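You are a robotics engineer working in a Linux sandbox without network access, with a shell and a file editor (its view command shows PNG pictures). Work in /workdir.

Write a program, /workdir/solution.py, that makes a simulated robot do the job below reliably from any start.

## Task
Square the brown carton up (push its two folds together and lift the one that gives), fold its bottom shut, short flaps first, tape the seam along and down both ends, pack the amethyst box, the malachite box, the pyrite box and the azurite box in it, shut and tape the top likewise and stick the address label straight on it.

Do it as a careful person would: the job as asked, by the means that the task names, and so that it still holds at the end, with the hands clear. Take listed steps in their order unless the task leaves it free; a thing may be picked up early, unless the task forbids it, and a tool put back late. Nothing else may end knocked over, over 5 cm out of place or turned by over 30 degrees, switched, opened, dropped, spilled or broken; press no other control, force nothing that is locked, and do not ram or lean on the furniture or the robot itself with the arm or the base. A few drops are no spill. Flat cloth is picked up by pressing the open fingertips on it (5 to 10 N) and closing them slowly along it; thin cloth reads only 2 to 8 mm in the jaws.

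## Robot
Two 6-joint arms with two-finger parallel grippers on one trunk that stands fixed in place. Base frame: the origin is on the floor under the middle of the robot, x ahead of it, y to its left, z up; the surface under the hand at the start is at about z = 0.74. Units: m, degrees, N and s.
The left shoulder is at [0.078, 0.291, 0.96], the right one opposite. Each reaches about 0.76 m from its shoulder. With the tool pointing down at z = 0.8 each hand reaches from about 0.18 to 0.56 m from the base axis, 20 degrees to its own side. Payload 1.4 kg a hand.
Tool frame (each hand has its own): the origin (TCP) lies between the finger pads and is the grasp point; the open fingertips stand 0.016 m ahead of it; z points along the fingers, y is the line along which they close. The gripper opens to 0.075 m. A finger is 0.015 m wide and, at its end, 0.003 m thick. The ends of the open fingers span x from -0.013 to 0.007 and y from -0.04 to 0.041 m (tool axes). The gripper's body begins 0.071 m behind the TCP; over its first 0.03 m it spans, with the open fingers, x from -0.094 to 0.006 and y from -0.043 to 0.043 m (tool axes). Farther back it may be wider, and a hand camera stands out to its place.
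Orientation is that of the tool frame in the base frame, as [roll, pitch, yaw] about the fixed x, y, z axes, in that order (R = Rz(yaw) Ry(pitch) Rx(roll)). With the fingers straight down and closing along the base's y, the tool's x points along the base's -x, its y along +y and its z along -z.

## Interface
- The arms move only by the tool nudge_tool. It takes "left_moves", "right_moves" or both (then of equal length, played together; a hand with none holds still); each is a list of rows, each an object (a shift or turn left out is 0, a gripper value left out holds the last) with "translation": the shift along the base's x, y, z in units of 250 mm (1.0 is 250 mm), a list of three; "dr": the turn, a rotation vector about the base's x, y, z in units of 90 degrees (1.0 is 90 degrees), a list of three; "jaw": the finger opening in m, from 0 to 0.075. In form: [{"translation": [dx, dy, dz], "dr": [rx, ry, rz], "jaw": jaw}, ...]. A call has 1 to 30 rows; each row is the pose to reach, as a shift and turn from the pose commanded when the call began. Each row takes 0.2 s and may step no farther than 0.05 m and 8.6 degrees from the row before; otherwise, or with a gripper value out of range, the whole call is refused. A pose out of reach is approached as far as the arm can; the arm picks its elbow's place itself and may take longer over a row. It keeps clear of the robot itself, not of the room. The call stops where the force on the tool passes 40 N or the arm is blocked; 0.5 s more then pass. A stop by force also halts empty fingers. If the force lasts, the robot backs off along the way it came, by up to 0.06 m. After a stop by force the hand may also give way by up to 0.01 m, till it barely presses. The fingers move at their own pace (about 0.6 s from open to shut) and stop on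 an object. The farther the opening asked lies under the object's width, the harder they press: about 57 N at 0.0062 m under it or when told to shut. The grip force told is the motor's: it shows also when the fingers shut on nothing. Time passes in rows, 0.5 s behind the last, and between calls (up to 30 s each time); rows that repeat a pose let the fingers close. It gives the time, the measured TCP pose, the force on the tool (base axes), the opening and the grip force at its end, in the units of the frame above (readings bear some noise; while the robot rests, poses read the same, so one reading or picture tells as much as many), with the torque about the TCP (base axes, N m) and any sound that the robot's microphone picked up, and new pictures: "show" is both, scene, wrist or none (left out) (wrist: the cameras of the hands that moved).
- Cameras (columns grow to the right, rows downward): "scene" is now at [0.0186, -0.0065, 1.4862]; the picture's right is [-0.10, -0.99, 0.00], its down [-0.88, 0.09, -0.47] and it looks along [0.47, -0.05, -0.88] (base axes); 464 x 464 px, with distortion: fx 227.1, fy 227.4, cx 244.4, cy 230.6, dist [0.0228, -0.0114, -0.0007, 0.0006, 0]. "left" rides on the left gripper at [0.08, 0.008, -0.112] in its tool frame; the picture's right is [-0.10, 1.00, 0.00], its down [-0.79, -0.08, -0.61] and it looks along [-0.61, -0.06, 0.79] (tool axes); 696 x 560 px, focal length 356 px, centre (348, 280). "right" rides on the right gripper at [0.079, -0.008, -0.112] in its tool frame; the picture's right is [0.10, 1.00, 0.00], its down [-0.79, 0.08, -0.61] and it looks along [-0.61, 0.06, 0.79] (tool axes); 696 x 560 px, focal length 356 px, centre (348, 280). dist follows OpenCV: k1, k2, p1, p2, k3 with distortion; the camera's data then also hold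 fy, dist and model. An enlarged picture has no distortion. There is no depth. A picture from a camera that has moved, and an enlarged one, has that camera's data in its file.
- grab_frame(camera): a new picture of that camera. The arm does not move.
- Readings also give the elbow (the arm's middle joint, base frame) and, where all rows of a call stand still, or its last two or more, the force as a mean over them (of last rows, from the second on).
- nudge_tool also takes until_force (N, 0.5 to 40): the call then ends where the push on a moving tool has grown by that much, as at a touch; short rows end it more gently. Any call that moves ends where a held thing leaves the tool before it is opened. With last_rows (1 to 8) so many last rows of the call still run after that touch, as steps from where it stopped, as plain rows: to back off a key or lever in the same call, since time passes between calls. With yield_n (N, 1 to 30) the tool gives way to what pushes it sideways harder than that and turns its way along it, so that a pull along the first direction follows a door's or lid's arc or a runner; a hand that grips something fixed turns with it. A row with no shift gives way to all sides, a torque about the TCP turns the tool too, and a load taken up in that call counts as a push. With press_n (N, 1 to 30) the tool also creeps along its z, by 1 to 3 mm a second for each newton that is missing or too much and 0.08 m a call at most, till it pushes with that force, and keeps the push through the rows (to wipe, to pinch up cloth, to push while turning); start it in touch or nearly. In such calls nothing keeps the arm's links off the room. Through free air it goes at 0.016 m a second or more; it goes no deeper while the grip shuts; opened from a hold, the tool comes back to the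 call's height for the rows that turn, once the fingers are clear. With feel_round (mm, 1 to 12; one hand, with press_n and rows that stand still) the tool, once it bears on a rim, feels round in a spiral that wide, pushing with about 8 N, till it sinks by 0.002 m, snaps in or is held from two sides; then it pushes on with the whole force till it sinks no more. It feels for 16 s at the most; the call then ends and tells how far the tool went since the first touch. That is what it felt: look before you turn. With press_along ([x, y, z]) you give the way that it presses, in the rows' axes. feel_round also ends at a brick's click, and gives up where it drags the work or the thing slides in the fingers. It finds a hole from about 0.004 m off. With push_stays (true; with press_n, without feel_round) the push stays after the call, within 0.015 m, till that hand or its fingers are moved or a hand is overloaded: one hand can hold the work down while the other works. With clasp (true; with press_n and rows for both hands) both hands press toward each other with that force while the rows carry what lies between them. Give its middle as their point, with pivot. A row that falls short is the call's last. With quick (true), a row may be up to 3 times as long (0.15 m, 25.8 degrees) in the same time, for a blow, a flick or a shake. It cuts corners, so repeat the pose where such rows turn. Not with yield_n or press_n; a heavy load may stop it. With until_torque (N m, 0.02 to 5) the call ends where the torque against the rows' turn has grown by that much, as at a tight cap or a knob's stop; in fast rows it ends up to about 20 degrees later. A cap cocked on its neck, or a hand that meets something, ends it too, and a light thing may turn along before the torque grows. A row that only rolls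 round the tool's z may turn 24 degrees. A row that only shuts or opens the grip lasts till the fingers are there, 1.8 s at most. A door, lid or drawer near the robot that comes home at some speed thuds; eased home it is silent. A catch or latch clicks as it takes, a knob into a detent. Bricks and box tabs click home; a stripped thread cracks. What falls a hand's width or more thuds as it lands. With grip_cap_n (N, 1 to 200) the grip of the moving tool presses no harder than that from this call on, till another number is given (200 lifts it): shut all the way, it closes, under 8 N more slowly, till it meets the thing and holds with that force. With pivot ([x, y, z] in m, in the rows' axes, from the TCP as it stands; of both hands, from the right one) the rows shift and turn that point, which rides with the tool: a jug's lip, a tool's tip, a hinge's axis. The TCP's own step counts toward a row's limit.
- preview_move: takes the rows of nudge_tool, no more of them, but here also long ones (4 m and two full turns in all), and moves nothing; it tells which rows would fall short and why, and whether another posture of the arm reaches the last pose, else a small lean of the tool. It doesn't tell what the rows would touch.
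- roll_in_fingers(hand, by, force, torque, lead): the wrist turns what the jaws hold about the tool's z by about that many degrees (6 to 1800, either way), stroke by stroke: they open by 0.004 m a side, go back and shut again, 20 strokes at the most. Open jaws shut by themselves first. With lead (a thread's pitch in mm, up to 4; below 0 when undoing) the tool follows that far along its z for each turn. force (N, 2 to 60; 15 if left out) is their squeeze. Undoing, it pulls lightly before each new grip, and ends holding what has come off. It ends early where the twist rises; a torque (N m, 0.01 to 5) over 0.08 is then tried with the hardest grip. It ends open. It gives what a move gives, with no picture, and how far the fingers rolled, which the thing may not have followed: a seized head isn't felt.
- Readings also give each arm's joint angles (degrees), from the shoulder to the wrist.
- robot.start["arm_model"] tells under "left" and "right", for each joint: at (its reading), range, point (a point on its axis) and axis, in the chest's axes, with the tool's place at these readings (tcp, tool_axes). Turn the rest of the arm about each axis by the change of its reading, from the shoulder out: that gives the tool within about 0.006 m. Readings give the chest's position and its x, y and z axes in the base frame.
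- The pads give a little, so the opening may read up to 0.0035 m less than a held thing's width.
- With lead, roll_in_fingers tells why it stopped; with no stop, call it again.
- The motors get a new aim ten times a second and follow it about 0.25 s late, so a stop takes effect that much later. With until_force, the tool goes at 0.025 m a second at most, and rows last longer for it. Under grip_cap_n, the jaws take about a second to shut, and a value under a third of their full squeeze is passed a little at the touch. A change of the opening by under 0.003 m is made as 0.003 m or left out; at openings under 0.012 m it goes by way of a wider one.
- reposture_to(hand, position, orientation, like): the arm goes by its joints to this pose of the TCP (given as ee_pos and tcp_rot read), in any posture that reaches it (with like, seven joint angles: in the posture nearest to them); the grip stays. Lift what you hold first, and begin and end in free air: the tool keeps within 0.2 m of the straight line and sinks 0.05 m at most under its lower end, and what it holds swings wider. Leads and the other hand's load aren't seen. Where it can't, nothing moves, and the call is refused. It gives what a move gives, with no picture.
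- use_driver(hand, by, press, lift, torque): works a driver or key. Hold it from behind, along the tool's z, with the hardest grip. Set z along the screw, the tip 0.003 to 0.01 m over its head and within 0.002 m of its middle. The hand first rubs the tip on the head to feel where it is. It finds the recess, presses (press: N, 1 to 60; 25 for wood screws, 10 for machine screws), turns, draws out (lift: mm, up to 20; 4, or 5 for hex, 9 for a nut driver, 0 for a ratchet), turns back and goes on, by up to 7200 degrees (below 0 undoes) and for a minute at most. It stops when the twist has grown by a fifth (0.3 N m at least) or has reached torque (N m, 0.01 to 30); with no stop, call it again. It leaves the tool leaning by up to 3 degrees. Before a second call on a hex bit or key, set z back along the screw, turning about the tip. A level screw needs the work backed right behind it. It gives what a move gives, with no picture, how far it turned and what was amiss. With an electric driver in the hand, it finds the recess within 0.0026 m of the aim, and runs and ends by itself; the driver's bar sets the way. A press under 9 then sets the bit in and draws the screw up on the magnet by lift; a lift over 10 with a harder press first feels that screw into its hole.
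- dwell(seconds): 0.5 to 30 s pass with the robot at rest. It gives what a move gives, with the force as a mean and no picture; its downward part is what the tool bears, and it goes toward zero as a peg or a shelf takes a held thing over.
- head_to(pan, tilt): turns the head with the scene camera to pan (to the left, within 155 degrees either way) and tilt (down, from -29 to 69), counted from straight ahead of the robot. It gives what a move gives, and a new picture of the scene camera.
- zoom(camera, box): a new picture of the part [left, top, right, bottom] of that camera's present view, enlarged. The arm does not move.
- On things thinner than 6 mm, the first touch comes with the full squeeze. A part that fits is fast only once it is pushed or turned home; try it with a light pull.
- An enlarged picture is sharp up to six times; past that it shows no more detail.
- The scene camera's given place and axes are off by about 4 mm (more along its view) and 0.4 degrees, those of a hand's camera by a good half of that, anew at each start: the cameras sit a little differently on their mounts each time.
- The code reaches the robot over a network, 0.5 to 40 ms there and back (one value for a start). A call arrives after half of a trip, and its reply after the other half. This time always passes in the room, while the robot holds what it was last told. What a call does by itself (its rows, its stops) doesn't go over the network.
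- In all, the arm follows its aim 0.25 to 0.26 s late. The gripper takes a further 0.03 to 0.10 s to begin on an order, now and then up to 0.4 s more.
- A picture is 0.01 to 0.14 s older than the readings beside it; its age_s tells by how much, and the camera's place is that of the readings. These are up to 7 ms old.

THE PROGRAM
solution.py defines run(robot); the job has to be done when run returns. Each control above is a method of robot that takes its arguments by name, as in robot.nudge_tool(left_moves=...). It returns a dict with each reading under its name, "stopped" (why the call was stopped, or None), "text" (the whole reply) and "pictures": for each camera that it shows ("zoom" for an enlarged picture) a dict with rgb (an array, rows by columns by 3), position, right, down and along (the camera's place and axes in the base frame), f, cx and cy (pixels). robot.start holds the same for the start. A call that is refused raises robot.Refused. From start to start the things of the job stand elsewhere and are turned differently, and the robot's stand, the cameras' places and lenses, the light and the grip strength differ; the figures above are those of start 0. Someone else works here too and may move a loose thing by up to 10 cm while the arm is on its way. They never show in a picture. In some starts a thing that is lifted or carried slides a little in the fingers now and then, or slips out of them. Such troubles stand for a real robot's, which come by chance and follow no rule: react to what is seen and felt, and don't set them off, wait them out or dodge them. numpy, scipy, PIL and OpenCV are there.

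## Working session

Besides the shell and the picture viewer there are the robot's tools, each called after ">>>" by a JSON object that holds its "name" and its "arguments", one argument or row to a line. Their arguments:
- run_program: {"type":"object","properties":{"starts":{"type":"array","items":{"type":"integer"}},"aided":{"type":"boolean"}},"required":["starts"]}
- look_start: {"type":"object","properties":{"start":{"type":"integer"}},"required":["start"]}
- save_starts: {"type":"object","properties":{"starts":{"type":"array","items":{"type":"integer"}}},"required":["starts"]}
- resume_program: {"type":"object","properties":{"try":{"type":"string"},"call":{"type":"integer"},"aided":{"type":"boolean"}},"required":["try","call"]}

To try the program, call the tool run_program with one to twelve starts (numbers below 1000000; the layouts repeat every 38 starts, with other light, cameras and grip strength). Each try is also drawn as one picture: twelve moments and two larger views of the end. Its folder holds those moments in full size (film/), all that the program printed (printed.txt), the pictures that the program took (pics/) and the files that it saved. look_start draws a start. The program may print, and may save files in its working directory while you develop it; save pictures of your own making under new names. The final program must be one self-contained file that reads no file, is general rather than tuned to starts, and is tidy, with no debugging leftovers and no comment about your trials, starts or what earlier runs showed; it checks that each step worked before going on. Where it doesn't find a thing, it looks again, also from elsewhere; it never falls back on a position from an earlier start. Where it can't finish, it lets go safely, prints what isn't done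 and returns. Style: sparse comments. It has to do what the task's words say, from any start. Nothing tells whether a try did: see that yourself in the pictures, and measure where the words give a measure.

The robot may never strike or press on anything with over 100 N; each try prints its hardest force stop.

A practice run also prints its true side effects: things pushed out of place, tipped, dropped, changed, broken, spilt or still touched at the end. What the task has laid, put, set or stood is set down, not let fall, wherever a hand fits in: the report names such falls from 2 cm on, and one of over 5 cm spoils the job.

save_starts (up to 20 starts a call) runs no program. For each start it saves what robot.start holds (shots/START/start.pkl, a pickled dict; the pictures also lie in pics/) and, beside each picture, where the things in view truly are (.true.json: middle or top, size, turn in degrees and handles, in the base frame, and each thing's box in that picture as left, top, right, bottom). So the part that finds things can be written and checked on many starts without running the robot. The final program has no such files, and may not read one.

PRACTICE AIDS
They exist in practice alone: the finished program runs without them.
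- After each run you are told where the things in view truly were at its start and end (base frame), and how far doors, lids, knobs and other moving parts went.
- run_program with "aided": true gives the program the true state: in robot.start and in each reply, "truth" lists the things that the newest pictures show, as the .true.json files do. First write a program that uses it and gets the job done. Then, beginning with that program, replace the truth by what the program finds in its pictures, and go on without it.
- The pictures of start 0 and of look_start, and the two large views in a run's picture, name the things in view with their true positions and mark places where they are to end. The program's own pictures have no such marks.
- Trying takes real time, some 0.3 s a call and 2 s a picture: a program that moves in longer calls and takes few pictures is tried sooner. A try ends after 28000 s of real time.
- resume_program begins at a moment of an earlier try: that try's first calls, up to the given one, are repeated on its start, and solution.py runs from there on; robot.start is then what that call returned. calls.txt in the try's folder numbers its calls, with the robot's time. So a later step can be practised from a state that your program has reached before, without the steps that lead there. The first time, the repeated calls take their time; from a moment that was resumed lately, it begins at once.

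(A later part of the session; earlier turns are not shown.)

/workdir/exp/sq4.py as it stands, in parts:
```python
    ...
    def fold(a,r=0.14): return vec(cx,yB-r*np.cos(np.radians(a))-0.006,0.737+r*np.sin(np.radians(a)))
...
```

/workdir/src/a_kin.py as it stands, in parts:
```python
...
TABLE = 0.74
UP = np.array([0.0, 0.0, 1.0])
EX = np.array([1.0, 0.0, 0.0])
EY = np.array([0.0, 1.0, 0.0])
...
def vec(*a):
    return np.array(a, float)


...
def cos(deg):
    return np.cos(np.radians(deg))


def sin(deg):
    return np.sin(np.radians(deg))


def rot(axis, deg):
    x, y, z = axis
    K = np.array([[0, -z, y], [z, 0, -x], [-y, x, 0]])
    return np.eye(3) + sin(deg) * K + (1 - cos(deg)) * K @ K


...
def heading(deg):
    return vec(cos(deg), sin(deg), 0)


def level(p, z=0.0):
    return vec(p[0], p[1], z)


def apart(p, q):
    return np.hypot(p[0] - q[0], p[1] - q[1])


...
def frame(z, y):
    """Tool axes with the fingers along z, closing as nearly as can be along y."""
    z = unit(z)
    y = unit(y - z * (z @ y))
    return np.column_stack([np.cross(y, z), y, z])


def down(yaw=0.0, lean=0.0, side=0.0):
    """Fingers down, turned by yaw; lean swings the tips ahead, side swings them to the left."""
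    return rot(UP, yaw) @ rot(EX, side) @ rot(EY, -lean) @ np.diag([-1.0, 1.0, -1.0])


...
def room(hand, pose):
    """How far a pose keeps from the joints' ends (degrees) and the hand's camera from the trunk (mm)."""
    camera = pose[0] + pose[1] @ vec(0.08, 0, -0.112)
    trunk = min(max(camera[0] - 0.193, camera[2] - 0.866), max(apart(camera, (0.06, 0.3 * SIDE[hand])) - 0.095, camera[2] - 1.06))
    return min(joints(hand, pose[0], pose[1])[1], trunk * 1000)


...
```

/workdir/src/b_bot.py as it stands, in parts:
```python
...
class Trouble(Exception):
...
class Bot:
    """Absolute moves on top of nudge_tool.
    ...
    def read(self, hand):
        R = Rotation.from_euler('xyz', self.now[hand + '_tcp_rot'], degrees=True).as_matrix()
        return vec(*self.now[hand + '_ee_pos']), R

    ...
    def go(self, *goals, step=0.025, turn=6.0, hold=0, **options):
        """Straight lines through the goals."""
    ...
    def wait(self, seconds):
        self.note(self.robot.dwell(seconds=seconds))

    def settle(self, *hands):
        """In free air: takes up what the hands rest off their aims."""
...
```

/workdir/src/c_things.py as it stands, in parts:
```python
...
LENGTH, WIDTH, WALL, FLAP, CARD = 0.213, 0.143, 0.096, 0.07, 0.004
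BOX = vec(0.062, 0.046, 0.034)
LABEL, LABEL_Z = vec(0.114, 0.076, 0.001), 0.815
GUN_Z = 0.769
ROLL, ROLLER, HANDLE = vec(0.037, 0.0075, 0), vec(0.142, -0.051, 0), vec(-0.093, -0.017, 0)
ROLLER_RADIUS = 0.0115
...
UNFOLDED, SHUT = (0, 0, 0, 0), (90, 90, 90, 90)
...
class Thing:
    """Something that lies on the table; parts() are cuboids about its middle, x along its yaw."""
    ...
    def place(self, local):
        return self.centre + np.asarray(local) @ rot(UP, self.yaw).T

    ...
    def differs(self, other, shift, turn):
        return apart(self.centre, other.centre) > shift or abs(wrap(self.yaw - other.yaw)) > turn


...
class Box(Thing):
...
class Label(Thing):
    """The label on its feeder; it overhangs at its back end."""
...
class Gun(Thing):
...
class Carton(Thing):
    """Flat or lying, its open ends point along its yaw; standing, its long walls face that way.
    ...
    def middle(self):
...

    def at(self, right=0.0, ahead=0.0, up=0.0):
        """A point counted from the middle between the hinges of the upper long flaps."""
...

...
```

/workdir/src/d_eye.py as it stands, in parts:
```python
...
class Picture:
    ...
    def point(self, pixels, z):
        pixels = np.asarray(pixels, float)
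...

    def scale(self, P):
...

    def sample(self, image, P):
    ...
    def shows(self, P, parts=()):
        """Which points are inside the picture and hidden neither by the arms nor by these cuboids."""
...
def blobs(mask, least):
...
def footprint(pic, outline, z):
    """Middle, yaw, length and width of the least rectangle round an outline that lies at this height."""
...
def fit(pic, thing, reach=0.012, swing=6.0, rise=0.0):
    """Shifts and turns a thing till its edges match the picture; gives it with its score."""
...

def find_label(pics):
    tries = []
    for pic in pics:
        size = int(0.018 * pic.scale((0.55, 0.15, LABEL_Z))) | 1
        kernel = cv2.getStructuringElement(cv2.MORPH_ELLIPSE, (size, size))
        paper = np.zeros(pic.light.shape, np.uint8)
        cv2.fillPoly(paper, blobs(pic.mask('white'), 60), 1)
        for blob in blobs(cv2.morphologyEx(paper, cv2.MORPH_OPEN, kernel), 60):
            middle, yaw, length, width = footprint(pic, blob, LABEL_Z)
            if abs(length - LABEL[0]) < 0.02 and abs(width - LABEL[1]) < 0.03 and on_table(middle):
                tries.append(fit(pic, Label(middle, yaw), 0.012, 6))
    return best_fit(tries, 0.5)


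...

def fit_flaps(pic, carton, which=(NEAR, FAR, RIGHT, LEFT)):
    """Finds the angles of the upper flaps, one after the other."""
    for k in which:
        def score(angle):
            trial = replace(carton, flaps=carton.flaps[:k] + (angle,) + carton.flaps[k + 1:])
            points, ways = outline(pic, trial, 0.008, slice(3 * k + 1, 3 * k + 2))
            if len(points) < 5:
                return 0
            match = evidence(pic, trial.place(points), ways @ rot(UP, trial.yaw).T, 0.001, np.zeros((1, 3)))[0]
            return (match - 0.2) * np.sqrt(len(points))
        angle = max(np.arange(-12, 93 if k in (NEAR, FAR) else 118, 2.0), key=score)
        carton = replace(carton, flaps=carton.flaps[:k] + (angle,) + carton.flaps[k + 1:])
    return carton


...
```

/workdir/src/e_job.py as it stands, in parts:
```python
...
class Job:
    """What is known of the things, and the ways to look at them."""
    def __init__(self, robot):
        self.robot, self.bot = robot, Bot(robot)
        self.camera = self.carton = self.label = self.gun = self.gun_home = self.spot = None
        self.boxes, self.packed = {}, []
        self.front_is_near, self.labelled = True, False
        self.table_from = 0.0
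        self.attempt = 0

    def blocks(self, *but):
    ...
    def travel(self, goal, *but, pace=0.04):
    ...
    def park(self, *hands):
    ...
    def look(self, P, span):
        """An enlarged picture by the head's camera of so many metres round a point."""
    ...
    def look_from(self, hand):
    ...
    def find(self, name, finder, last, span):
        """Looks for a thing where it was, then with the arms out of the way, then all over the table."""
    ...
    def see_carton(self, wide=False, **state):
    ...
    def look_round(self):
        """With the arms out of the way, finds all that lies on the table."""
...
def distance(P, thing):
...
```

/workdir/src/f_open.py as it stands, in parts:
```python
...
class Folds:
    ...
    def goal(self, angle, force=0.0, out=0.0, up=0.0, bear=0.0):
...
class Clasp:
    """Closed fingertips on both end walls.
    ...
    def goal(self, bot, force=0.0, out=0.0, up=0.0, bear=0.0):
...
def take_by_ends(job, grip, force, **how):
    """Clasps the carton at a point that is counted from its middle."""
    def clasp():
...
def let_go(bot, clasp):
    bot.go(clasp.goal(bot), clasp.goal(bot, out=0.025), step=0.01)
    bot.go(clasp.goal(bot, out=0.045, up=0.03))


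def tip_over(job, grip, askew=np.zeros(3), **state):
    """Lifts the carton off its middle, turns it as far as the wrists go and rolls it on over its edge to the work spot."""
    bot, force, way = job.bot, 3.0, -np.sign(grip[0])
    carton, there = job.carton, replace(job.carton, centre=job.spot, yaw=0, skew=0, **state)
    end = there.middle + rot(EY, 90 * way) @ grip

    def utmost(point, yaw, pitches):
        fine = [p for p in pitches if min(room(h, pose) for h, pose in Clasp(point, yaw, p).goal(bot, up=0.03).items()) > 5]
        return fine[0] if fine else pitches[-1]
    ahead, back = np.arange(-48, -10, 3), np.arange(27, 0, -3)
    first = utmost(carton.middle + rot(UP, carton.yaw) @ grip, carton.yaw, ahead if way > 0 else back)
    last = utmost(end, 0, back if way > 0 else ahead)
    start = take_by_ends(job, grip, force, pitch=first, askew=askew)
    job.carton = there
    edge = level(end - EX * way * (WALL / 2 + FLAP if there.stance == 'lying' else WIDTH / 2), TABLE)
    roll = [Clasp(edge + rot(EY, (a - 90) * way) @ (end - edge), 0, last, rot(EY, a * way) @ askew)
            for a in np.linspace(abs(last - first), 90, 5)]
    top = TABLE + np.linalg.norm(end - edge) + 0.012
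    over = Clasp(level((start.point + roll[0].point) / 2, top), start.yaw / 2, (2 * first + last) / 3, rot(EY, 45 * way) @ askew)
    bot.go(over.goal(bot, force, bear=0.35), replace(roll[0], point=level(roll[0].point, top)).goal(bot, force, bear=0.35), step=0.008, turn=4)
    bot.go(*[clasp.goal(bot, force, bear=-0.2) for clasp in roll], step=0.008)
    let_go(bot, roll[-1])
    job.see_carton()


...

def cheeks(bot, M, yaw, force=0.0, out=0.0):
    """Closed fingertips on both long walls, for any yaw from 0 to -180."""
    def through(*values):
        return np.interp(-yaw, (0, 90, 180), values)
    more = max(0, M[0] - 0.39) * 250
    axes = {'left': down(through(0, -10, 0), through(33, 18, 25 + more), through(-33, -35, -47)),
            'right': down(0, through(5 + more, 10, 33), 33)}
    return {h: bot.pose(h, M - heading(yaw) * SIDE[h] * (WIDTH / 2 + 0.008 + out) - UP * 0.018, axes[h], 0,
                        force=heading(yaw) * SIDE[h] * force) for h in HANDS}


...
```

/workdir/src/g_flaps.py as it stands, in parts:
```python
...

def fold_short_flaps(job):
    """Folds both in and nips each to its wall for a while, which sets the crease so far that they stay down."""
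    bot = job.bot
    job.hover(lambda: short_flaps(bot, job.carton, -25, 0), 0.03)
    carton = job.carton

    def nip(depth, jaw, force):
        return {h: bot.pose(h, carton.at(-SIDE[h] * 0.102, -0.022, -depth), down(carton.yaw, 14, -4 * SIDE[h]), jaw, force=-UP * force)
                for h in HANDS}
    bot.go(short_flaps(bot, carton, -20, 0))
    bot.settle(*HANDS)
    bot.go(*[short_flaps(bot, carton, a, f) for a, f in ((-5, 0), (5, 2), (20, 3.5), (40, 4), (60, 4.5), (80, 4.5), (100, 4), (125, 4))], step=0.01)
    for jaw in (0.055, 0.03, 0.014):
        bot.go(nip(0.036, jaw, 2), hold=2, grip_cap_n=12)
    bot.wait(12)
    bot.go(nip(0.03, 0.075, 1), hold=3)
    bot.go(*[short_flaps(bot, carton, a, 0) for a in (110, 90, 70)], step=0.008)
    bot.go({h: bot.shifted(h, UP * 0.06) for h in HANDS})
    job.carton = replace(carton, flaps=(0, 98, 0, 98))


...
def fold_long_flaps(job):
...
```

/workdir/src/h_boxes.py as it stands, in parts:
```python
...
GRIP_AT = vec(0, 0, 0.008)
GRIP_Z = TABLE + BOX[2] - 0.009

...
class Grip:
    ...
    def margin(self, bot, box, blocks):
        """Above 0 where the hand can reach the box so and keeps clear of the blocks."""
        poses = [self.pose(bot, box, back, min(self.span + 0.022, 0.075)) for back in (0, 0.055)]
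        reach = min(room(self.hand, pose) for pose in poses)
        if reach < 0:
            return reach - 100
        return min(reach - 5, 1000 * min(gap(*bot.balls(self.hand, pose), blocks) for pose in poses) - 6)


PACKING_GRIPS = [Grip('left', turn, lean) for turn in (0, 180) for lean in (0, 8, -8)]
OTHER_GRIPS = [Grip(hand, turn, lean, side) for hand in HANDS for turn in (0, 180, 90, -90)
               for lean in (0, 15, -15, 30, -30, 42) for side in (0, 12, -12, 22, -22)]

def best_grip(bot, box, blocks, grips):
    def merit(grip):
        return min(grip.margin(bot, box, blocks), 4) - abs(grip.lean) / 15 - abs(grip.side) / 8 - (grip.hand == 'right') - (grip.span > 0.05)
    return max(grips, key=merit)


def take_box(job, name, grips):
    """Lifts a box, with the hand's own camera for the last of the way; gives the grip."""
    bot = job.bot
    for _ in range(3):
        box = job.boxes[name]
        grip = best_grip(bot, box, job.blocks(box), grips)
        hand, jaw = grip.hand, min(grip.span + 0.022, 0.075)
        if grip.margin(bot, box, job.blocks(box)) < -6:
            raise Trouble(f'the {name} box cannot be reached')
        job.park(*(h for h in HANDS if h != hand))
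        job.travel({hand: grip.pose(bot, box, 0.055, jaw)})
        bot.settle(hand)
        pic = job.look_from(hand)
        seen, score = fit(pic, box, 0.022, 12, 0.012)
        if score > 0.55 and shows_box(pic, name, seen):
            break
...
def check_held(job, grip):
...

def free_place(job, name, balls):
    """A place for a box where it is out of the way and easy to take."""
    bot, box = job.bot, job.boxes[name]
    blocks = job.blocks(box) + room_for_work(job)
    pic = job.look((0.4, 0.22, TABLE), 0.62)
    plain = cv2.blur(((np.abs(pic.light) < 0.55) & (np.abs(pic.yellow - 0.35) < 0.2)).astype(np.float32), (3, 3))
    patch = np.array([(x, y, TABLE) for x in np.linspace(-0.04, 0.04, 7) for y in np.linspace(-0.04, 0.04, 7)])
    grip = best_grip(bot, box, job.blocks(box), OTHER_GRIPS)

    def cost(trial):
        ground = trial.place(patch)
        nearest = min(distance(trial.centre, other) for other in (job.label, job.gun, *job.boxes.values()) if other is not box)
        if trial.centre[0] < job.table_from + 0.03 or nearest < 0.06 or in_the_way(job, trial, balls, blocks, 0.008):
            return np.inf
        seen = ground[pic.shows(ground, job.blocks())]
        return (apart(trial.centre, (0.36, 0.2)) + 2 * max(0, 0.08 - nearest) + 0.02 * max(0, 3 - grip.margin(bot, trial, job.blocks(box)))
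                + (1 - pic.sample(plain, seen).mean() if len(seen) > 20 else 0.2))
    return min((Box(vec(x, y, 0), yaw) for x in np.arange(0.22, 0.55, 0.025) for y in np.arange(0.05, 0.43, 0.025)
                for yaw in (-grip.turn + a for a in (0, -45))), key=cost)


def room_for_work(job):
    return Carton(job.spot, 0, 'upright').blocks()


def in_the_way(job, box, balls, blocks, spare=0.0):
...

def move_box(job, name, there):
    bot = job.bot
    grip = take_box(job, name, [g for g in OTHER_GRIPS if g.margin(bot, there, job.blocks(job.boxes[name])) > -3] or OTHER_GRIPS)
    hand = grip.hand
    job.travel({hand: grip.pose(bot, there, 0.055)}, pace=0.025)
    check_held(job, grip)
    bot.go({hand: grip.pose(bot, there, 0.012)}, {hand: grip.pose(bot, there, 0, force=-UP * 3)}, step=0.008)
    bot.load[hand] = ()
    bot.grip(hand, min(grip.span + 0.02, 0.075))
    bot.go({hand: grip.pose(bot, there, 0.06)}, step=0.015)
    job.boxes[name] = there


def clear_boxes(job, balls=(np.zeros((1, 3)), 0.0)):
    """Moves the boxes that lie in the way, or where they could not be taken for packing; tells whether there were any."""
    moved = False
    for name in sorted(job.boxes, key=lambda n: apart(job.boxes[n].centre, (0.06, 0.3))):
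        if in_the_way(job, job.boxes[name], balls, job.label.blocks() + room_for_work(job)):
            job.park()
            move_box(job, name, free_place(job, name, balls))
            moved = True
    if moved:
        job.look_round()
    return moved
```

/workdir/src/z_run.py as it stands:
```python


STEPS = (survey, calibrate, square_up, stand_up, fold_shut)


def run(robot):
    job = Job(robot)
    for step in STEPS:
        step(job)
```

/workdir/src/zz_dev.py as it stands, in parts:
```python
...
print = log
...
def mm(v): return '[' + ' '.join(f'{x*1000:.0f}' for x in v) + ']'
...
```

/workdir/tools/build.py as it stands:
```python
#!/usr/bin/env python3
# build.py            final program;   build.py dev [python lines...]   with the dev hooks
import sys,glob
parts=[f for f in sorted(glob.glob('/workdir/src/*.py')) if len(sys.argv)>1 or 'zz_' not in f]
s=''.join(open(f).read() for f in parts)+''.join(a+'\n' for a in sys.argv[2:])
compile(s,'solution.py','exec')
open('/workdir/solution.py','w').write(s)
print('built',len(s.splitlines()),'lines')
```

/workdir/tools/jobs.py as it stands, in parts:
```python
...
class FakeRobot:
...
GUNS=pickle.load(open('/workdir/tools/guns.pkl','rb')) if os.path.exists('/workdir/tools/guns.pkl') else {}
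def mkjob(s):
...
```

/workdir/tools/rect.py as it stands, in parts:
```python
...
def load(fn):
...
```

```bash
cd /workdir && cat exp/lb1.py | cut -c1-260 && python3 - <<'E'
s=open('src/f_open.py').read()
old=s[s.index("def tip_over("):s.index("def cheeks(")]
new='''def tip_over(job, way, grip=np.zeros(3), askew=np.zeros(3), **state):
    """Lifts the carton by its centre of weight, turns it as far as the wrists go and rolls it on over its edge to the work spot."""
    bot, force = job.bot, 3.5
    carton, there = job.carton, replace(job.carton, centre=job.spot, yaw=0, skew=0, **state)
    end = there.middle + rot(EY, 90 * way) @ grip

    def utmost(point, yaw, pitches):
        fine = [p for p in pitches if min(room(h, pose) for h, pose in Clasp(point, yaw, p).goal(bot, out=0.03, up=0.03).items()) > 4]
        return fine[0] if fine else pitches[-1]
    ahead, back = np.arange(-48, -10, 3), np.arange(27, 0, -3)
    first = utmost(carton.middle + rot(UP, carton.yaw) @ grip, carton.yaw, ahead if way > 0 else back)
    last = utmost(end, 0, back if way > 0 else ahead)
    start = take_by_ends(job, grip, force, pitch=first, askew=askew)
    job.carton = there
    edge = level(end - EX * way * (WALL / 2 + FLAP if there.stance == 'lying' else WIDTH / 2), TABLE)
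    roll = [Clasp(edge + rot(EY, (a - 90) * way) @ (end - edge), 0, last, rot(EY, a * way) @ askew)
            for a in np.linspace(abs(last - first), 90, 5)]
    top = TABLE + np.linalg.norm(end - edge) + 0.015
    over = Clasp(level((start.point + roll[0].point) / 2, top), start.yaw / 2, (4 * first + last) / 5, rot(EY, 15 * way) @ askew)
    bot.go(over.goal(bot, force, bear=0.35), replace(roll[0], point=level(roll[0].point, top)).goal(bot, force, bear=0.35), step=0.008, turn=4)
    bot.go(*[clasp.goal(bot, force, bear=-0.2) for clasp in roll], step=0.008)
    let_go(bot, roll[-1])
    job.see_carton()


def stand_up(job):
    """The fingertips bear against the creases, which would let the carton sag."""
    if job.carton.stance == 'lying':
        job.front_is_near = not job.carton.turned
        way = 1 if job.front_is_near else -1
        tip_over(job, way, askew=UP * 0.005 * way, stance='bottom up')
    straighten(job)


def turn_upright(job):
    if job.carton.stance == 'bottom up':
        tip_over(job, 1, UP * -0.011, stance='lying')
    if job.carton.stance == 'lying':
        tip_over(job, 1, EX * -0.011, stance='upright', flaps=UNFOLDED)
        job.front_is_near = not job.front_is_near


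def straighten(job, yaw=0.0):
    """Slides the standing carton back to the work spot, and square, where it has drifted."""
    for _ in range(3):
        skew = job.carton.skew
        if not job.carton.differs(Thing(job.spot, yaw), 0.018, 7) and -5 < skew < 12:
            return
        askew = EX * (0.018 if skew < -3 else 0.005 * (job.carton.stance == 'bottom up' and skew < 6))
        take_by_ends(job, np.zeros(3), 3, askew=askew)
        job.carton = replace(job.carton, centre=job.spot, yaw=yaw, skew=0)
        there = Clasp(job.carton.middle, yaw, askew=askew)
        job.bot.go(there.goal(job.bot, 3), step=0.01, turn=3)
        let_go(job.bot, there)
        job.see_carton()


'''
s=s.replace(old,new).replace("bot.go(clasp.goal(bot, out=0.045, up=0.03))","bot.go(clasp.goal(bot, out=0.035, up=0.03))")
open('src/f_open.py','w').write(s)

s=open('src/g_flaps.py').read()
s=s.replace("    bot.wait(12)\n    bot.go(goal(80, 0.7)","    bot.go(goal(92, 1.3))\n    bot.wait(12)\n    bot.go(goal(80, 0.7)")
s=s.replace("""    fold_short_flaps(job)
    job.see_carton()
    straighten(job)
    fold_long_flaps(job)
    job.park()
    job.see_carton()
    straighten(job)
""","""    for fold in (fold_short_flaps, fold_long_flaps):
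        straighten(job)
        fold(job)
        job.park()
        job.see_carton()
""")
open('src/g_flaps.py','w').write(s)

s=open('src/h_boxes.py').read()
old=s[s.index("def free_place("):s.index("def room_for_work(")]
new='''def plan_move(job, name, balls):
    """A place for a box where it is out of the way and easy to take, and a grip that brings it there."""
    bot, box = job.bot, job.boxes[name]
    near, crowded = job.blocks(box), job.blocks(box) + room_for_work(job)
    pic = job.look((0.4, 0.2, TABLE), 0.7)
    plain = cv2.blur(((np.abs(pic.light) < 0.55) & (np.abs(pic.yellow - 0.35) < 0.2)).astype(np.float32), (3, 3))
    patch = np.array([(x, y, TABLE) for x in np.linspace(-0.04, 0.04, 7) for y in np.linspace(-0.04, 0.04, 7)])

    def cost(trial):
        nearest = min(distance(trial.centre, other) for other in (job.label, job.gun, *job.boxes.values()) if other is not box)
        if trial.centre[0] < job.table_from + 0.03 or nearest < 0.055 or distance(trial.centre, job.carton) < 0.04:
            return np.inf
        seen = trial.place(patch)[pic.shows(trial.place(patch), job.blocks())]
        return (apart(trial.centre, (0.36, 0.2)) + 2 * max(0, 0.085 - nearest) + in_the_way(job, trial, balls, crowded, 0.008)
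                + (1 - pic.sample(plain, seen).mean() if len(seen) > 20 else 0.2))
    places = [Box(vec(x, y, 0), yaw) for x in np.arange(0.22, 0.55, 0.025) for y in np.arange(-0.05, 0.43, 0.025) for yaw in (0, -45)]
    places = sorted(((cost(trial), trial) for trial in places), key=lambda rated: rated[0])
    plans = []
    for grip in sorted(OTHER_GRIPS, key=lambda g: -g.merit(bot, box, near))[:8]:
        fits = ((price, there) for price, trial in places if price < np.inf
                for there in (trial, replace(trial, yaw=trial.yaw + 180)) if grip.margin(bot, there, near) > 0)
        price, there = next(fits, (np.inf, None))
        plans.append((price - 0.05 * grip.merit(bot, box, near), there, grip))
    price, there, grip = min(plans, key=lambda plan: plan[0])
    if there is None:
        raise Trouble(f'there is no free place for the {name} box')
    return there, grip


'''
s=s.replace(old,new)
old=s[s.index("def best_grip("):s.index("def take_box(")]
s=s.replace(old,"")
s=s.replace('''for pose in poses) - 6)
''','''for pose in poses) - 6)

    def merit(self, bot, box, blocks):
        return min(self.margin(bot, box, blocks), 4) - abs(self.lean) / 15 - abs(self.side) / 8 - (self.hand == 'right') - (self.span > 0.05)
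''')
s=s.replace("grip = best_grip(bot, box, job.blocks(box), grips)","grip = max(grips, key=lambda g: g.merit(bot, box, job.blocks(box)))").replace("job.blocks(box)) < -6:","job.blocks(box)) < -12:")
s=s.replace('''def move_box(job, name, there):
    bot = job.bot
    grip = take_box(job, name, [g for g in OTHER_GRIPS if g.margin(bot, there, job.blocks(job.boxes[name])) > -3] or OTHER_GRIPS)
    hand = grip.hand
''','''def move_box(job, name, there, grip):
    bot, hand = job.bot, grip.hand
    take_box(job, name, [grip])
''').replace("move_box(job, name, free_place(job, name, balls))","move_box(job, name, *plan_move(job, name, balls))")
s=s.replace("GRIP_Z = TABLE + BOX[2] - 0.009","GRIP_Z = TABLE + BOX[2] - 0.006")
s+='''

PACKING_YAW = 30
SLOTS = ((0.031, -1), (-0.031, -1), (0.031, 1), (-0.031, 1))


def stow_pose(bot, grip, carton, slot, ahead, height, jaw=None):
    """The left hand with its camera outside the nearer long wall, leaning only as far as its reach asks."""
    right, row = slot
    P = carton.at(right, ahead * row, height - carton.hinge)
    for side in range(0, 29, 2):
        pose = bot.pose('left', P, rot(carton.ahead, -side) @ down(carton.yaw - 90 * (1 + row), grip.lean), jaw, GRIP_AT)
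        if room('left', pose) > 6:
            break
    return pose


def stow(job, grip, slot):
    bot = job.bot
    rest = GRIP_Z + 0.006

    def path(carton, *points, jaw=None):
        return [{'left': stow_pose(bot, grip, carton, slot, ahead, height, jaw)} for ahead, height in points]
    for _ in range(3):
        job.travel(path(job.carton, (0.027, 0.96))[0], pace=0.025)
        bot.settle('left')
        check_held(job, grip)
        seen, score = fit(job.look_from('left'), job.carton, 0.022, 8, 0.012)
        print('   stow', slot, round(score, 2), mm(seen.centre - job.carton.centre), round(seen.yaw - job.carton.yaw))
        if score < 0.3:
            job.park('left')
            job.see_carton()
            continue
        bot.go(*path(seen, (0.027, 0.95), (0.028, 0.89), (0.036, 0.84)), step=0.015)
        bot.settle('left')
        bot.go(*path(seen, (0.039, 0.81), (0.039, rest)), step=0.008, hold=1)
        print('   at', mm(rot(UP, seen.yaw).T @ (bot.point('left', GRIP_AT) - seen.at() + UP * seen.hinge)))
        if bot.point('left', GRIP_AT)[2] - seen.centre[2] < rest + 0.014:
            break
        bot.go(*path(seen, (0.034, 0.84), (0.028, 0.89), (0.027, 0.96)), step=0.015)
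    else:
        raise Trouble('a box does not go into the carton')
    check_held(job, grip)
    bot.load['left'] = ()
    bot.grip('left', BOX[1] + 0.008, rows=5)
    bot.go(*path(seen, (0.037, 0.81), (0.034, 0.85), (0.028, 0.89), (0.027, 0.96)), step=0.015)
    job.look_from('left')


def pack(job):
    straighten(job, PACKING_YAW)
    job.look_round()
    while job.boxes:
        margins = {name: max(grip.margin(job.bot, box, job.blocks(box)) for grip in PACKING_GRIPS) for name, box in job.boxes.items()}
        name = max(margins, key=margins.get)
        if margins[name] < -3 and clear_boxes(job):
            continue
        stow(job, take_box(job, name, PACKING_GRIPS), SLOTS[len(job.packed)])
        job.packed.append(name)
        job.park()
        job.see_carton()
'''
open('src/h_boxes.py','w').write(s)

open('src/i_tape.py','w').write('''

# -------------------------------------------------------------------- tape

GUN_WEIGHT, GUN_BALANCE = UP * 4.5, vec(0.02, -0.005, -0.003)
GUN_BALLS = np.array([(*(ROLL + heading(a) * 0.028), 0.028) for a in range(0, 360, 60)]
                     + [(0.105, -0.025, 0, 0.028), (0.135, -0.04, 0, 0.028), (0.14, -0.005, 0, 0.028)]
                     + [(x, -0.017, 0, 0.015) for x in (-0.14, -0.11)])


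@dataclass(frozen=True, eq=False)
class GunGrip:
    """Where the right hand holds the handle, and its axes, in those of the gun."""
    at: np.ndarray
    axes: np.ndarray

    def pose(self, bot, origin, G, jaw=None, push=None):
        """Without a push the table bears the gun."""
        P, R = origin + G @ self.at, G @ self.axes
        if push is None:
            return {'right': bot.pose('right', P, R, jaw, np.zeros(3))}
        torque = np.cross(G @ (ROLLER - self.at), push) + np.cross(G @ (GUN_BALANCE - self.at), GUN_WEIGHT)
        return {'right': bot.pose('right', P, R, jaw, np.zeros(3), push + GUN_WEIGHT, torque)}

    def over(self, bot, gun, up=0.0, jaw=None, held=False):
        return self.pose(bot, gun.place(UP * (GUN_Z + up)), rot(UP, gun.yaw), jaw, np.zeros(3) if held else None)

    def reach(self, bot, gun):
        return min(room('right', self.over(bot, gun, up, held=held)['right']) for up, held in ((0, False), (0.06, False), (0.05, True)))

    def in_hand(self, point):
        return (point - self.at) @ self.axes


# The wrist can bring the gun to the carton only with the second grip, and it takes that only on a gun that points well to the left.
CARRYING = GunGrip(vec(-0.07, -0.017, 0), down(0, 20))
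WORKING = GunGrip(vec(-0.055, -0.017, 0), down(0, 12) @ rot(UP, 180))


def take_gun(job, grip):
    bot = job.bot
    for _ in range(3):
        job.travel(grip.over(bot, job.gun, 0.06, 0.06))
        bot.settle('right')
        seen, score = fit(job.look_from('right'), job.gun, 0.022, 10, 0.012)
        print('   gun', round(score, 2), mm(seen.centre - job.gun.centre), round(seen.yaw - job.gun.yaw))
        if score > 0.4:
            break
        job.look_round()
    else:
        raise Trouble('the tape gun does not stay put')
    bot.go(grip.over(bot, seen, 0.025))
    bot.settle('right')
    bot.go(grip.over(bot, seen), step=0.012)
    if abs(bot.grip('right', 0, rows=6, grip_cap_n=200) - 0.021) > 0.005:
        bot.grip('right', 0.06)
        raise Trouble('the tape gun is not in the fingers')
    job.gun, job.gun_grip = None, grip
    bot.load['right'] = (np.column_stack([grip.in_hand(GUN_BALLS[:, :3]), GUN_BALLS[:, 3]]),)
    bot.go(grip.over(bot, seen, 0.005, held=True), grip.over(bot, seen, 0.03, held=True), step=0.015)


def put_gun(job, there):
    bot, grip = job.bot, job.gun_grip
    job.travel(grip.over(bot, there, 0.03, held=True), pace=0.03)
    bot.go(grip.over(bot, there, 0.002, held=True), grip.over(bot, there), step=0.008)
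    bot.load['right'] = ()
    job.gun, job.gun_grip = there, None
    bot.grip('right', 0.06)
    bot.go(grip.over(bot, there, 0.06), step=0.02)


def gun_stand(job):
    """Where the gun lies between its uses."""
    def cost(gun):
        return (max(0, 12 - WORKING.reach(job.bot, gun)) + max(0, 12 - CARRYING.reach(job.bot, gun)) + 0.02 * gun.yaw
                + 200 * max(0, 0.26 - distance(job.spot, gun)) + 300 * max(0, job.table_from + 0.06 - gun.centre[0])
                + 10 * apart(gun.centre, job.gun_home.centre))
    return min((Gun(vec(x, y, 0), yaw) for x in np.arange(0.38, 0.57, 0.02) for y in np.arange(-0.54, -0.35, 0.02)
                for yaw in range(40, 81, 8)), key=cost)


def rolling(bot, carton, right, up, push=np.zeros(3), off=np.zeros(3)):
    """The gun head down, its roller at this place in the plane of the seam."""
    G = rot(carton.ahead, 5) @ np.column_stack([-UP, carton.right, -carton.ahead])
    return WORKING.pose(bot, carton.at(right, 0, up) + off - G @ ROLLER, G, push=push)


def holding(bot, carton, up, jaw, force):
    """The left hand with a finger on each long flap."""
    return {'left': bot.pose('left', carton.at(-0.01, 0, up), down(carton.yaw - 90, 40), jaw, vec(-0.003, 0, 0.015), force)}


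def stroke(job):
    """Rolls up the right end wall and along the seam past its middle."""
    bot = job.bot
    wall, top = LENGTH / 2 + 0.0025 + ROLLER_RADIUS, CARD + ROLLER_RADIUS
    job.travel(rolling(bot, job.carton, 0.21, 0.05), pace=0.03)
    job.see_carton()
    bot.go(rolling(bot, job.carton, 0.165, -0.042))
    bot.settle('right')
    roller = bot.point('right', WORKING.in_hand(ROLLER + UP * 0.025))
    seen = find_roller(job.look(roller, 0.2), roller)
    if seen is None:
        raise Trouble('the roller of the tape gun is not to be seen')
    off = roller - seen + job.carton.ahead * (0, 0, 0.009, -0.009)[job.attempt % 4]
    print('   roller', mm(off))

    job.travel(holding(bot, job.carton, 0.075, 0.06, np.zeros(3)))
    bot.settle('left')
    bot.go(*[holding(bot, job.carton, up, jaw, -UP * force) for up, jaw, force in
             ((0.046, 0.06, 0), (0.036, 0.052, 6), (0.024, 0.044, 11), (0.012, 0.038, 13), (0.002, 0.036, 17))], step=0.008, hold=1)
    job.see_carton(flaps=SHUT)
    carton = job.carton

    def both(right, up, inward, downward):
        return {**rolling(bot, carton, right, up, -carton.right * inward - UP * downward, off),
                **holding(bot, carton, 0.002, 0.036, carton.right * inward - UP * 17)}
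    bot.go(both(wall + 0.012, -0.046, 0, 0), both(wall, -0.046, 0, 0), both(wall, -0.046, 6.5, 0), step=0.008, hold=1)
    bot.go(both(wall, -0.006, 6.5, 0), step=0.005, hold=1)
    bot.go(both(wall, -0.004, 1.5, 0), both(wall - 0.003, top - 0.002, 0.5, 0), both(0.104, top, 0, 1), both(0.104, top, 0, 7), step=0.008, hold=1)
    bot.go(both(0.04, top, 1, 7.5), step=0.006)
    bot.go(holding(bot, carton, 0.004, 0.036, -UP * 8), holding(bot, carton, 0.01, 0.036, np.zeros(3)),
           holding(bot, carton, 0.04, 0.036, np.zeros(3)), step=0.015)
    job.park('left')
    bot.go(rolling(bot, carton, -0.035, top, -UP * 7.5, off), step=0.006)
    bot.go(rolling(bot, carton, -0.035, top, off=off), rolling(bot, carton, -0.02, top + 0.03, off=off), step=0.012)
    bot.go(rolling(bot, carton, 0.2, 0.06, off=off))


def end_is_taped(job):
    bot, carton = job.bot, job.carton
    job.travel({'right': bot.pose('right', carton.at(0.165, 0, 0.01), down(carton.yaw + 90, 10), 0.075)})
    bot.settle('right')
    job.look_from('right')
    job.park()
    job.see_carton()
    return True


def tape_end(job):
    stand = gun_stand(job)
    straighten(job)
    job.park('left')
    if job.gun.differs(stand, 0.04, 20) or WORKING.reach(job.bot, job.gun) < 3:
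        take_gun(job, CARRYING)
        put_gun(job, stand)
    take_gun(job, WORKING)
    stroke(job)
    put_gun(job, stand)
    if not end_is_taped(job):
        raise Trouble('the tape did not take')


def return_gun(job):
    job.gun = job.find('tape gun', find_gun, job.gun, 0.4)
    if job.gun.differs(job.gun_home, 0.02, 10):
        take_gun(job, CARRYING)
        put_gun(job, job.gun_home)
        job.park()
        job.gun = job.find('tape gun', find_gun, job.gun, 0.4)
    if job.gun.differs(job.gun_home, 0.03, 18):
        raise Trouble('the tape gun is not back in its place')
''')
s=open('src/d_eye.py').read()
s=s.replace("def fit_flaps(",'''def find_roller(pic, P):
    """The black end of the gun's roller, which is thought to be at P."""
    size = int(0.004 * pic.scale(P)) | 1
    black = cv2.morphologyEx((pic.light < -1.1).astype(np.uint8), cv2.MORPH_OPEN, np.ones((size, size), np.uint8))
    spots = [pic.point(cv2.minEnclosingCircle(blob)[0], P[2]) for blob in blobs(black, 12)
             if cv2.minEnclosingCircle(blob)[1] < 0.018 * pic.scale(P)]
    seen = min(spots, key=lambda spot: apart(spot, P), default=None)
    return seen if seen is not None and apart(seen, P) < 0.04 else None


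def fit_flaps(''')
open('src/d_eye.py','w').write(s)
s=open('src/e_job.py').read()
s=s.replace("self.gun = self.gun_home = self.spot = None","self.gun = self.gun_home = self.gun_grip = self.spot = None")
open('src/e_job.py','w').write(s)
open('src/z_run.py','w').write('''

STEPS = (survey, calibrate, square_up, stand_up, fold_shut, tape_end, turn_round, tape_end, turn_upright, pack,
         fold_shut, tape_end, turn_round, tape_end, return_gun)


def run(robot):
    job = Job(robot)
    for step in STEPS:
        step(job)
''')
E
cat > /tmp/a.py <<'E'
exec(open('/workdir/tools/vis.py').read()); exec(open('/workdir/tools/jobs.py').read())
print(sorted(GUNS))
b=Bot(FakeRobot(pickle.load(open('/workdir/shots/0/start.pkl','rb'))))
for spot in ((0.34,-0.14),(0.37,-0.07),(0.44,-0.05),(0.36,0.0),(0.38,-0.12),(0.42,0)):
    s=str(spot)
    for st in ('bottom up','upright'):
        c=Carton(vec(*spot,0),0,st)
        s+=f' {st}: roll '+' '.join(f"{room('right',rolling(b,c,r,u,vec(*p))['right']):.0f}" for r,u,p in ((0.21,0.05,(0,0,0)),(0.165,-0.042,(0,0,0)),(0.12,-0.046,(0,6.5,0)),(0.104,0.016,(0,0,-7)),(-0.035,0.016,(0,0,-7)),(-0.02,0.046,(0,0,0)),(0.2,0.06,(0,0,0))))
        s+=' hold '+' '.join(f"{room('left',holding(b,c,u,0.04,-UP*f)['left']):.0f}" for u,f in ((0.075,0),(0.002,17)))
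        s+=' look %.0f'%room('right',b.pose('right', c.at(0.165, 0, 0.01), down(90, 10), 0.075))
    s+=' yaw30 '+' '.join(f'{room(h,p):.0f}' for h,p in Clasp(c.middle,30).goal(b,out=0.035,up=0.03).items())
    print(s)
print(rolling(b,c,0,0)['right'][1].round(2))
for s in sorted(GUNS):
    j=mkjob(s); g=gun_stand(j); print(s,j.gun.centre[:2].round(2),round(j.gun.yaw),round(CARRYING.reach(b,j.gun)),'->',g.centre[:2],g.yaw,round(WORKING.reach(b,g)),round(CARRYING.reach(b,g)),round(distance(j.spot,g),2),end=' | ')
E
time python3 /tmp/a.py
```

```text
def flat(yaw,pitch,s=1):
    z=heading(yaw)*cs(pitch)-UP*sn(pitch); return frame(z,UP*s)
def lab(b,tag):
    t=T(b,'address label'); f=T(b,'label feeder')
    print(tag,'tip',np.round(tipof(b,'left')*1000),'F',np.round(b.force('left')),'w',b.width('left'),t and (t['centre'],t['yaw'],t['tilt'],t['size']),f and f['centre'],b.now.get('sound') or '')
def run(robot):
    b=Bot(robot); restore(b,'041_start4','042_start4')
    b.move(right=[shift(b,'right',UP*0.1-EY*0.1)],left=[shift(b,'left',UP*0.08+EY*0.1)])
    snap(b,(0.55,0.2,0.8),45,'',True); print(T(b,'address label'),T(b,'label feeder'))
    N=vec(0.503,0.22,0.815); R=flat(0,30,S)
    b.swing(left=tp(N-EX*0.05+UP*0.06,R,0.03)); b.move(left=[tp(N-EX*0.02,R)]); b.settle('left'); wsnap(b,'left',N+EX*0.02,130); lab(b,'pre')
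    b.move(left=[tp(N+EX*0.016,R)],step=0.008); lab(b,'in'); b.grip('left',0,5); lab(b,'shut'); wsnap(b,'left',N+EX*0.02,130)
    for d,z in ((0,0.005),(-0.02,0.01),(-0.05,0.02),(-0.09,0.04),(-0.12,0.08)):
        b.move(left=[tp(N+EX*d+UP*z,R)],step=0.01); lab(b,f'{d}')
        if d in (-0.02,-0.12): wsnap(b,'left',tipof(b,'left')+EX*0.04,170)
    snap(b,tipof(b,'left')+EX*0.05,50,'',True)
S=-1
[0, 1, 2, 3, 4, 5, 6, 7, 8, 9, 10, 11, 12, 13, 14, 15, 16, 17, 18, 19, 20, 21, 22, 23, 24, 25, 26, 27, 28, 29, 30, 31, 32, 33, 34, 35, 36, 37]
(0.34, -0.14) bottom up: roll 47 28 26 38 43 45 48 hold 40 46 look 23 upright: roll 36 13 10 22 28 36 38 hold 55 60 look 29 yaw30 37 12
(0.37, -0.07) bottom up: roll 47 29 29 41 38 39 47 hold 39 46 look 24 upright: roll 35 14 15 25 38 39 37 hold 53 60 look 39 yaw30 33 10
(0.44, -0.05) bottom up: roll 58 37 38 49 45 46 60 hold 27 37 look 19 upright: roll 42 24 26 35 45 46 44 hold 43 50 look 33 yaw30 46 -11
(0.36, 0.0) bottom up: roll 45 30 33 45 29 29 46 hold 38 46 look 26 upright: roll 34 15 19 30 29 29 36 hold 53 58 look 41 yaw30 25 15
(0.38, -0.12) bottom up: roll 53 30 29 41 47 49 53 hold 35 42 look 22 upright: roll 37 16 14 25 34 41 39 hold 51 56 look 32 yaw30 41 3
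(0.42, 0) bottom up: roll 55 36 39 50 37 38 58 hold 30 40 look 21 upright: roll 39 23 27 36 37 38 42 hold 45 53 look 35 yaw30 39 -8
[[-0.12  0.    0.99]
 [ 0.18  0.98  0.02]
 [-0.98  0.18 -0.12]]
0 [ 0.5  -0.48] 20 47 -> [ 0.5  -0.48] 40 16 34 0.3 | 1 [ 0.5  -0.48] 20 47 -> [ 0.5  -0.48] 40 16 34 0.34 | 2 [ 0.5  -0.48] 20 47 -> [ 0.5  -0.48] 40 16 34 0.33 | 3 [ 0.5  -0.48] 20 47 -> [ 0.5  -0.48] 40 16 34 0.31 | 4 [ 0.5  -0.48] 20 47 -> [ 0.5  -0.48] 40 16 34 0.35 | 5 [ 0.5  -0.48] 20 47 -> [ 0.5  -0.48] 40 16 34 0.31 | 6 [ 0.33 -0.52] 20 -19 -> [ 0.38 -0.52] 40 32 31 0.32 | 7 [ 0.5  -0.48] 20 47 -> [ 0.5  -0.48] 40 16 34 0.3 | 8 [ 0.5  -0.48] 20 47 -> [ 0.5  -0.48] 40 16 34 0.35 | 9 [ 0.43 -0.58] 20 39 -> [ 0.44 -0.54] 40 27 31 0.34 | 10 [ 0.5  -0.48] 20 47 -> [ 0.5  -0.48] 40 16 34 0.35 | 11 [ 0.5  -0.48] 20 47 -> [ 0.5  -0.48] 40 16 34 0.3 | 12 [ 0.5  -0.48] 20 47 -> [ 0.5  -0.48] 40 16 34 0.31 | 13 [ 0.5  -0.48] 20 47 -> [ 0.5  -0.48] 40 16 34 0.32 | 14 [ 0.5  -0.48] 20 47 -> [ 0.5  -0.48] 40 16 34 0.35 | 15 [ 0.5  -0.48] 20 47 -> [ 0.5  -0.48] 40 16 34 0.31 | 16 [ 0.34 -0.54] 20 -19 -> [ 0.38 -0.54] 40 34 29 0.36 | 17 [ 0.5  -0.48] 20 47 -> [ 0.5  -0.48] 40 16 34 0.35 | 18 [ 0.46 -0.5 ] 12 53 -> [ 0.46 -0.5 ] 40 22 36 0.36 | 19 [ 0.45 -0.55] 20 43 -> [ 0.44 -0.54] 40 27 31 0.35 | 20 [ 0.5  -0.48] 20 47 -> [ 0.5  -0.48] 40 16 34 0.32 | 21 [ 0.5  -0.48] 20 47 -> [ 0.5  -0.48] 40 16 34 0.31 | 22 [ 0.5  -0.48] 20 47 -> [ 0.5  -0.48] 40 16 34 0.31 | 23 [ 0.5  -0.48] 20 47 -> [ 0.5  -0.48] 40 16 34 0.35 | 24 [ 0.38 -0.47] 20 20 -> [ 0.38 -0.48] 40 28 35 0.28 | 25 [ 0.5  -0.48] 20 47 -> [ 0.5  -0.48] 40 16 34 0.35 | 26 [ 0.5  -0.48] 20 47 -> [ 0.5  -0.48] 40 16 34 0.35 | 27 [ 0.47 -0.44] 11 58 -> [ 0.46 -0.44] 40 15 43 0.3 | 28 [ 0.5  -0.48] 20 47 -> [ 0.5  -0.48] 40 16 34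 0.35 | 29 [ 0.46 -0.53] 18 45 -> [ 0.46 -0.54] 40 25 29 0.34 | 30 [ 0.28 -0.52] 20 -19 -> [ 0.38 -0.52] 40 32 31 0.32 | 31 [ 0.47 -0.35] 20 56 -> [ 0.48 -0.4 ] 48 17 41 0.26 | 32 [ 0.5  -0.48] 20 47 -> [ 0.5  -0.48] 40 16 34 0.34 | 33 [ 0.5  -0.48] 20 47 -> [ 0.5  -0.48] 40 16 34 0.33 | 34 [ 0.56 -0.54] 20 26 -> [ 0.54 -0.52] 40 17 13 0.4 | 35 [ 0.5  -0.48] 20 47 -> [ 0.5  -0.48] 40 16 34 0.35 | 36 [ 0.5  -0.48] 20 47 -> [ 0.5  -0.48] 40 16 34 0.35 | 37 [ 0.5  -0.48] 20 47 -> [ 0.5  -0.48] 40 16 34 0.35 | 
real	1m0.990s
user	1m0.169s
sys	0m0.115s
```

```bash
cd /workdir && python3 - <<'E'
s=open('src/f_open.py').read()
s=s.replace("take_by_ends(job, np.zeros(3), 3, askew=askew)","take_by_ends(job, np.zeros(3), 3, pitch=-14, askew=askew)").replace("Clasp(job.carton.middle, yaw, askew=askew)","Clasp(job.carton.middle, yaw, -14, askew)")
open('src/f_open.py','w').write(s)
s=open('src/i_tape.py').read()
s=s.replace("CARRYING = GunGrip(vec(-0.07, -0.017, 0), down(0, 20))","CARRYING = [GunGrip(vec(-0.07, -0.017, 0), down(0, lean)) for lean in (20, 8, 32, -4)]")
s=s.replace("max(0, 12 - CARRYING.reach(job.bot, gun))","max(0, 12 - CARRYING[0].reach(job.bot, gun))")
s=s.replace("def gun_stand(",'''def move_gun(job, there):
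    take_gun(job, max(CARRYING, key=lambda grip: min(grip.reach(job.bot, job.gun), grip.reach(job.bot, there), 10)))
    put_gun(job, there)


def gun_stand(''')
s=s.replace("        take_gun(job, CARRYING)\n        put_gun(job, stand)\n","        move_gun(job, stand)\n").replace("        take_gun(job, CARRYING)\n        put_gun(job, job.gun_home)\n","        move_gun(job, job.gun_home)\n")
s=s.replace("for yaw in range(40, 81, 8))","for yaw in (42, 50, 60))").replace("np.arange(0.38, 0.57, 0.02) for y in np.arange(-0.54, -0.35, 0.02)","np.arange(0.38, 0.57, 0.03) for y in np.arange(-0.53, -0.35, 0.03)")
open('src/i_tape.py','w').write(s)
s=open('src/d_eye.py').read()
s=s.replace("def find_label(pics):","def find_label(pics, z=LABEL_Z):").replace("footprint(pic, blob, LABEL_Z)","footprint(pic, blob, z)").replace("Label(middle, yaw), 0.012, 6)","Label(level(middle, z - LABEL_Z), yaw), 0.012, 6)")
open('src/d_eye.py','w').write(s)
open('src/j_label.py','w').write('''

# ------------------------------------------------------------------- label

def pinching(bot, P, yaw, jaw=None):
    """The left hand slanting down to P with one finger over the other."""
    return {'left': bot.pose('left', P, frame(heading(yaw) * cos(30) - UP * sin(30), -UP), jaw, vec(-0.003, 0, 0.016))}


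def take_label(job):
    bot = job.bot

    def at(label, inward, up=0.0, jaw=None):
        return pinching(bot, label.place((inward - LABEL[0] / 2, 0, LABEL_Z + up)), label.yaw, jaw)
    job.park()
    for _ in range(3):
        job.label = job.find('label', find_label, job.label, 0.35)
        job.travel(at(job.label, -0.035, 0.03, 0.03))
        bot.go(at(job.label, -0.025, 0.005))
        bot.settle('left')
        seen, score = fit(job.look_from('left'), job.label, 0.018, 10, 0.014)
        print('   label', round(score, 2), mm(seen.centre - job.label.centre), round(seen.yaw - job.label.yaw))
        if score > 0.5:
            break
        job.park()
    else:
        raise Trouble('the label does not stay put')
    bot.go(at(seen, -0.012))
    bot.settle('left')
    bot.go(at(seen, 0.016), step=0.008)
    bot.grip('left', 0, rows=6, grip_cap_n=200)
    bot.go(*[at(seen, inward, up) for inward, up in ((0, 0.005), (-0.02, 0.01), (-0.05, 0.02), (-0.09, 0.045), (-0.11, 0.09))], step=0.01)
    job.look(level(job.label.centre, LABEL_Z), 0.4)


def stick_label(job):
    """Lays it along the seam, on the front wall's side; the right hand presses it on before the left lets go."""
    bot = job.bot
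    ahead = -0.021 if job.front_is_near else 0.021

    def lay(carton, right, up, jaw=None):
        return pinching(bot, carton.at(right - 0.043, ahead, up + 0.002), carton.yaw - 90, jaw)

    def press(right, aside, up, force):
        return {'right': bot.pose('right', job.carton.at(right, ahead + aside, up + 0.002), down(job.carton.yaw, 10, 25), 0, force=-UP * force)}
    straighten(job)
    take_label(job)
    job.travel(lay(job.carton, 0.02, 0.09), pace=0.025)
    bot.settle('left')
    seen, score = fit(job.look_from('left'), job.carton, 0.02, 10, 0.014)
    print('   lay', round(score, 2), mm(seen.centre - job.carton.centre), round(seen.yaw - job.carton.yaw))
    job.look(job.carton.at(), 0.35)
    if score < 0.3:
        job.see_carton()
        seen = job.carton
    bot.go(*[lay(seen, right, up) for right, up in ((0.022, 0.07), (0.012, 0.05), (0.004, 0.03), (0, 0.012), (0, 0.006))], step=0.008)
    job.labelled = True
    job.travel(press(0.035, 0, 0.04, 0))
    bot.go(press(0.035, 0, 0.004, 0), press(0.035, 0, 0, 5), step=0.012)
    bot.go(lay(seen, 0, 0.008, 0.01), hold=3)
    bot.go(lay(seen, -0.04, 0.012), step=0.006)
    bot.go(lay(seen, -0.08, 0.06))
    job.park('left')
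    for right, aside in ((0.035, 0), (0, 0), (-0.04, 0)):
        if right != 0.035:
            bot.go(press(right, aside, 0.02, 0), press(right, aside, 0, 0), press(right, aside, 0, 5), step=0.015)
        bot.go(press(right, aside, 0, 0), press(right, aside, 0.02, 0), step=0.015)
    job.park()
    pic = job.see_carton()
    label = find_label([pic], job.carton.hinge + 0.003)
    print('   stuck', label and (mm(label.centre - job.carton.centre), round(label.yaw - job.carton.yaw)))
''')
s=open('src/z_run.py').read().replace("tape_end, return_gun","tape_end, return_gun, stick_label")
open('src/z_run.py','w').write(s)
E
python3 tools/build.py dev
```

```text
built 1848 lines
```

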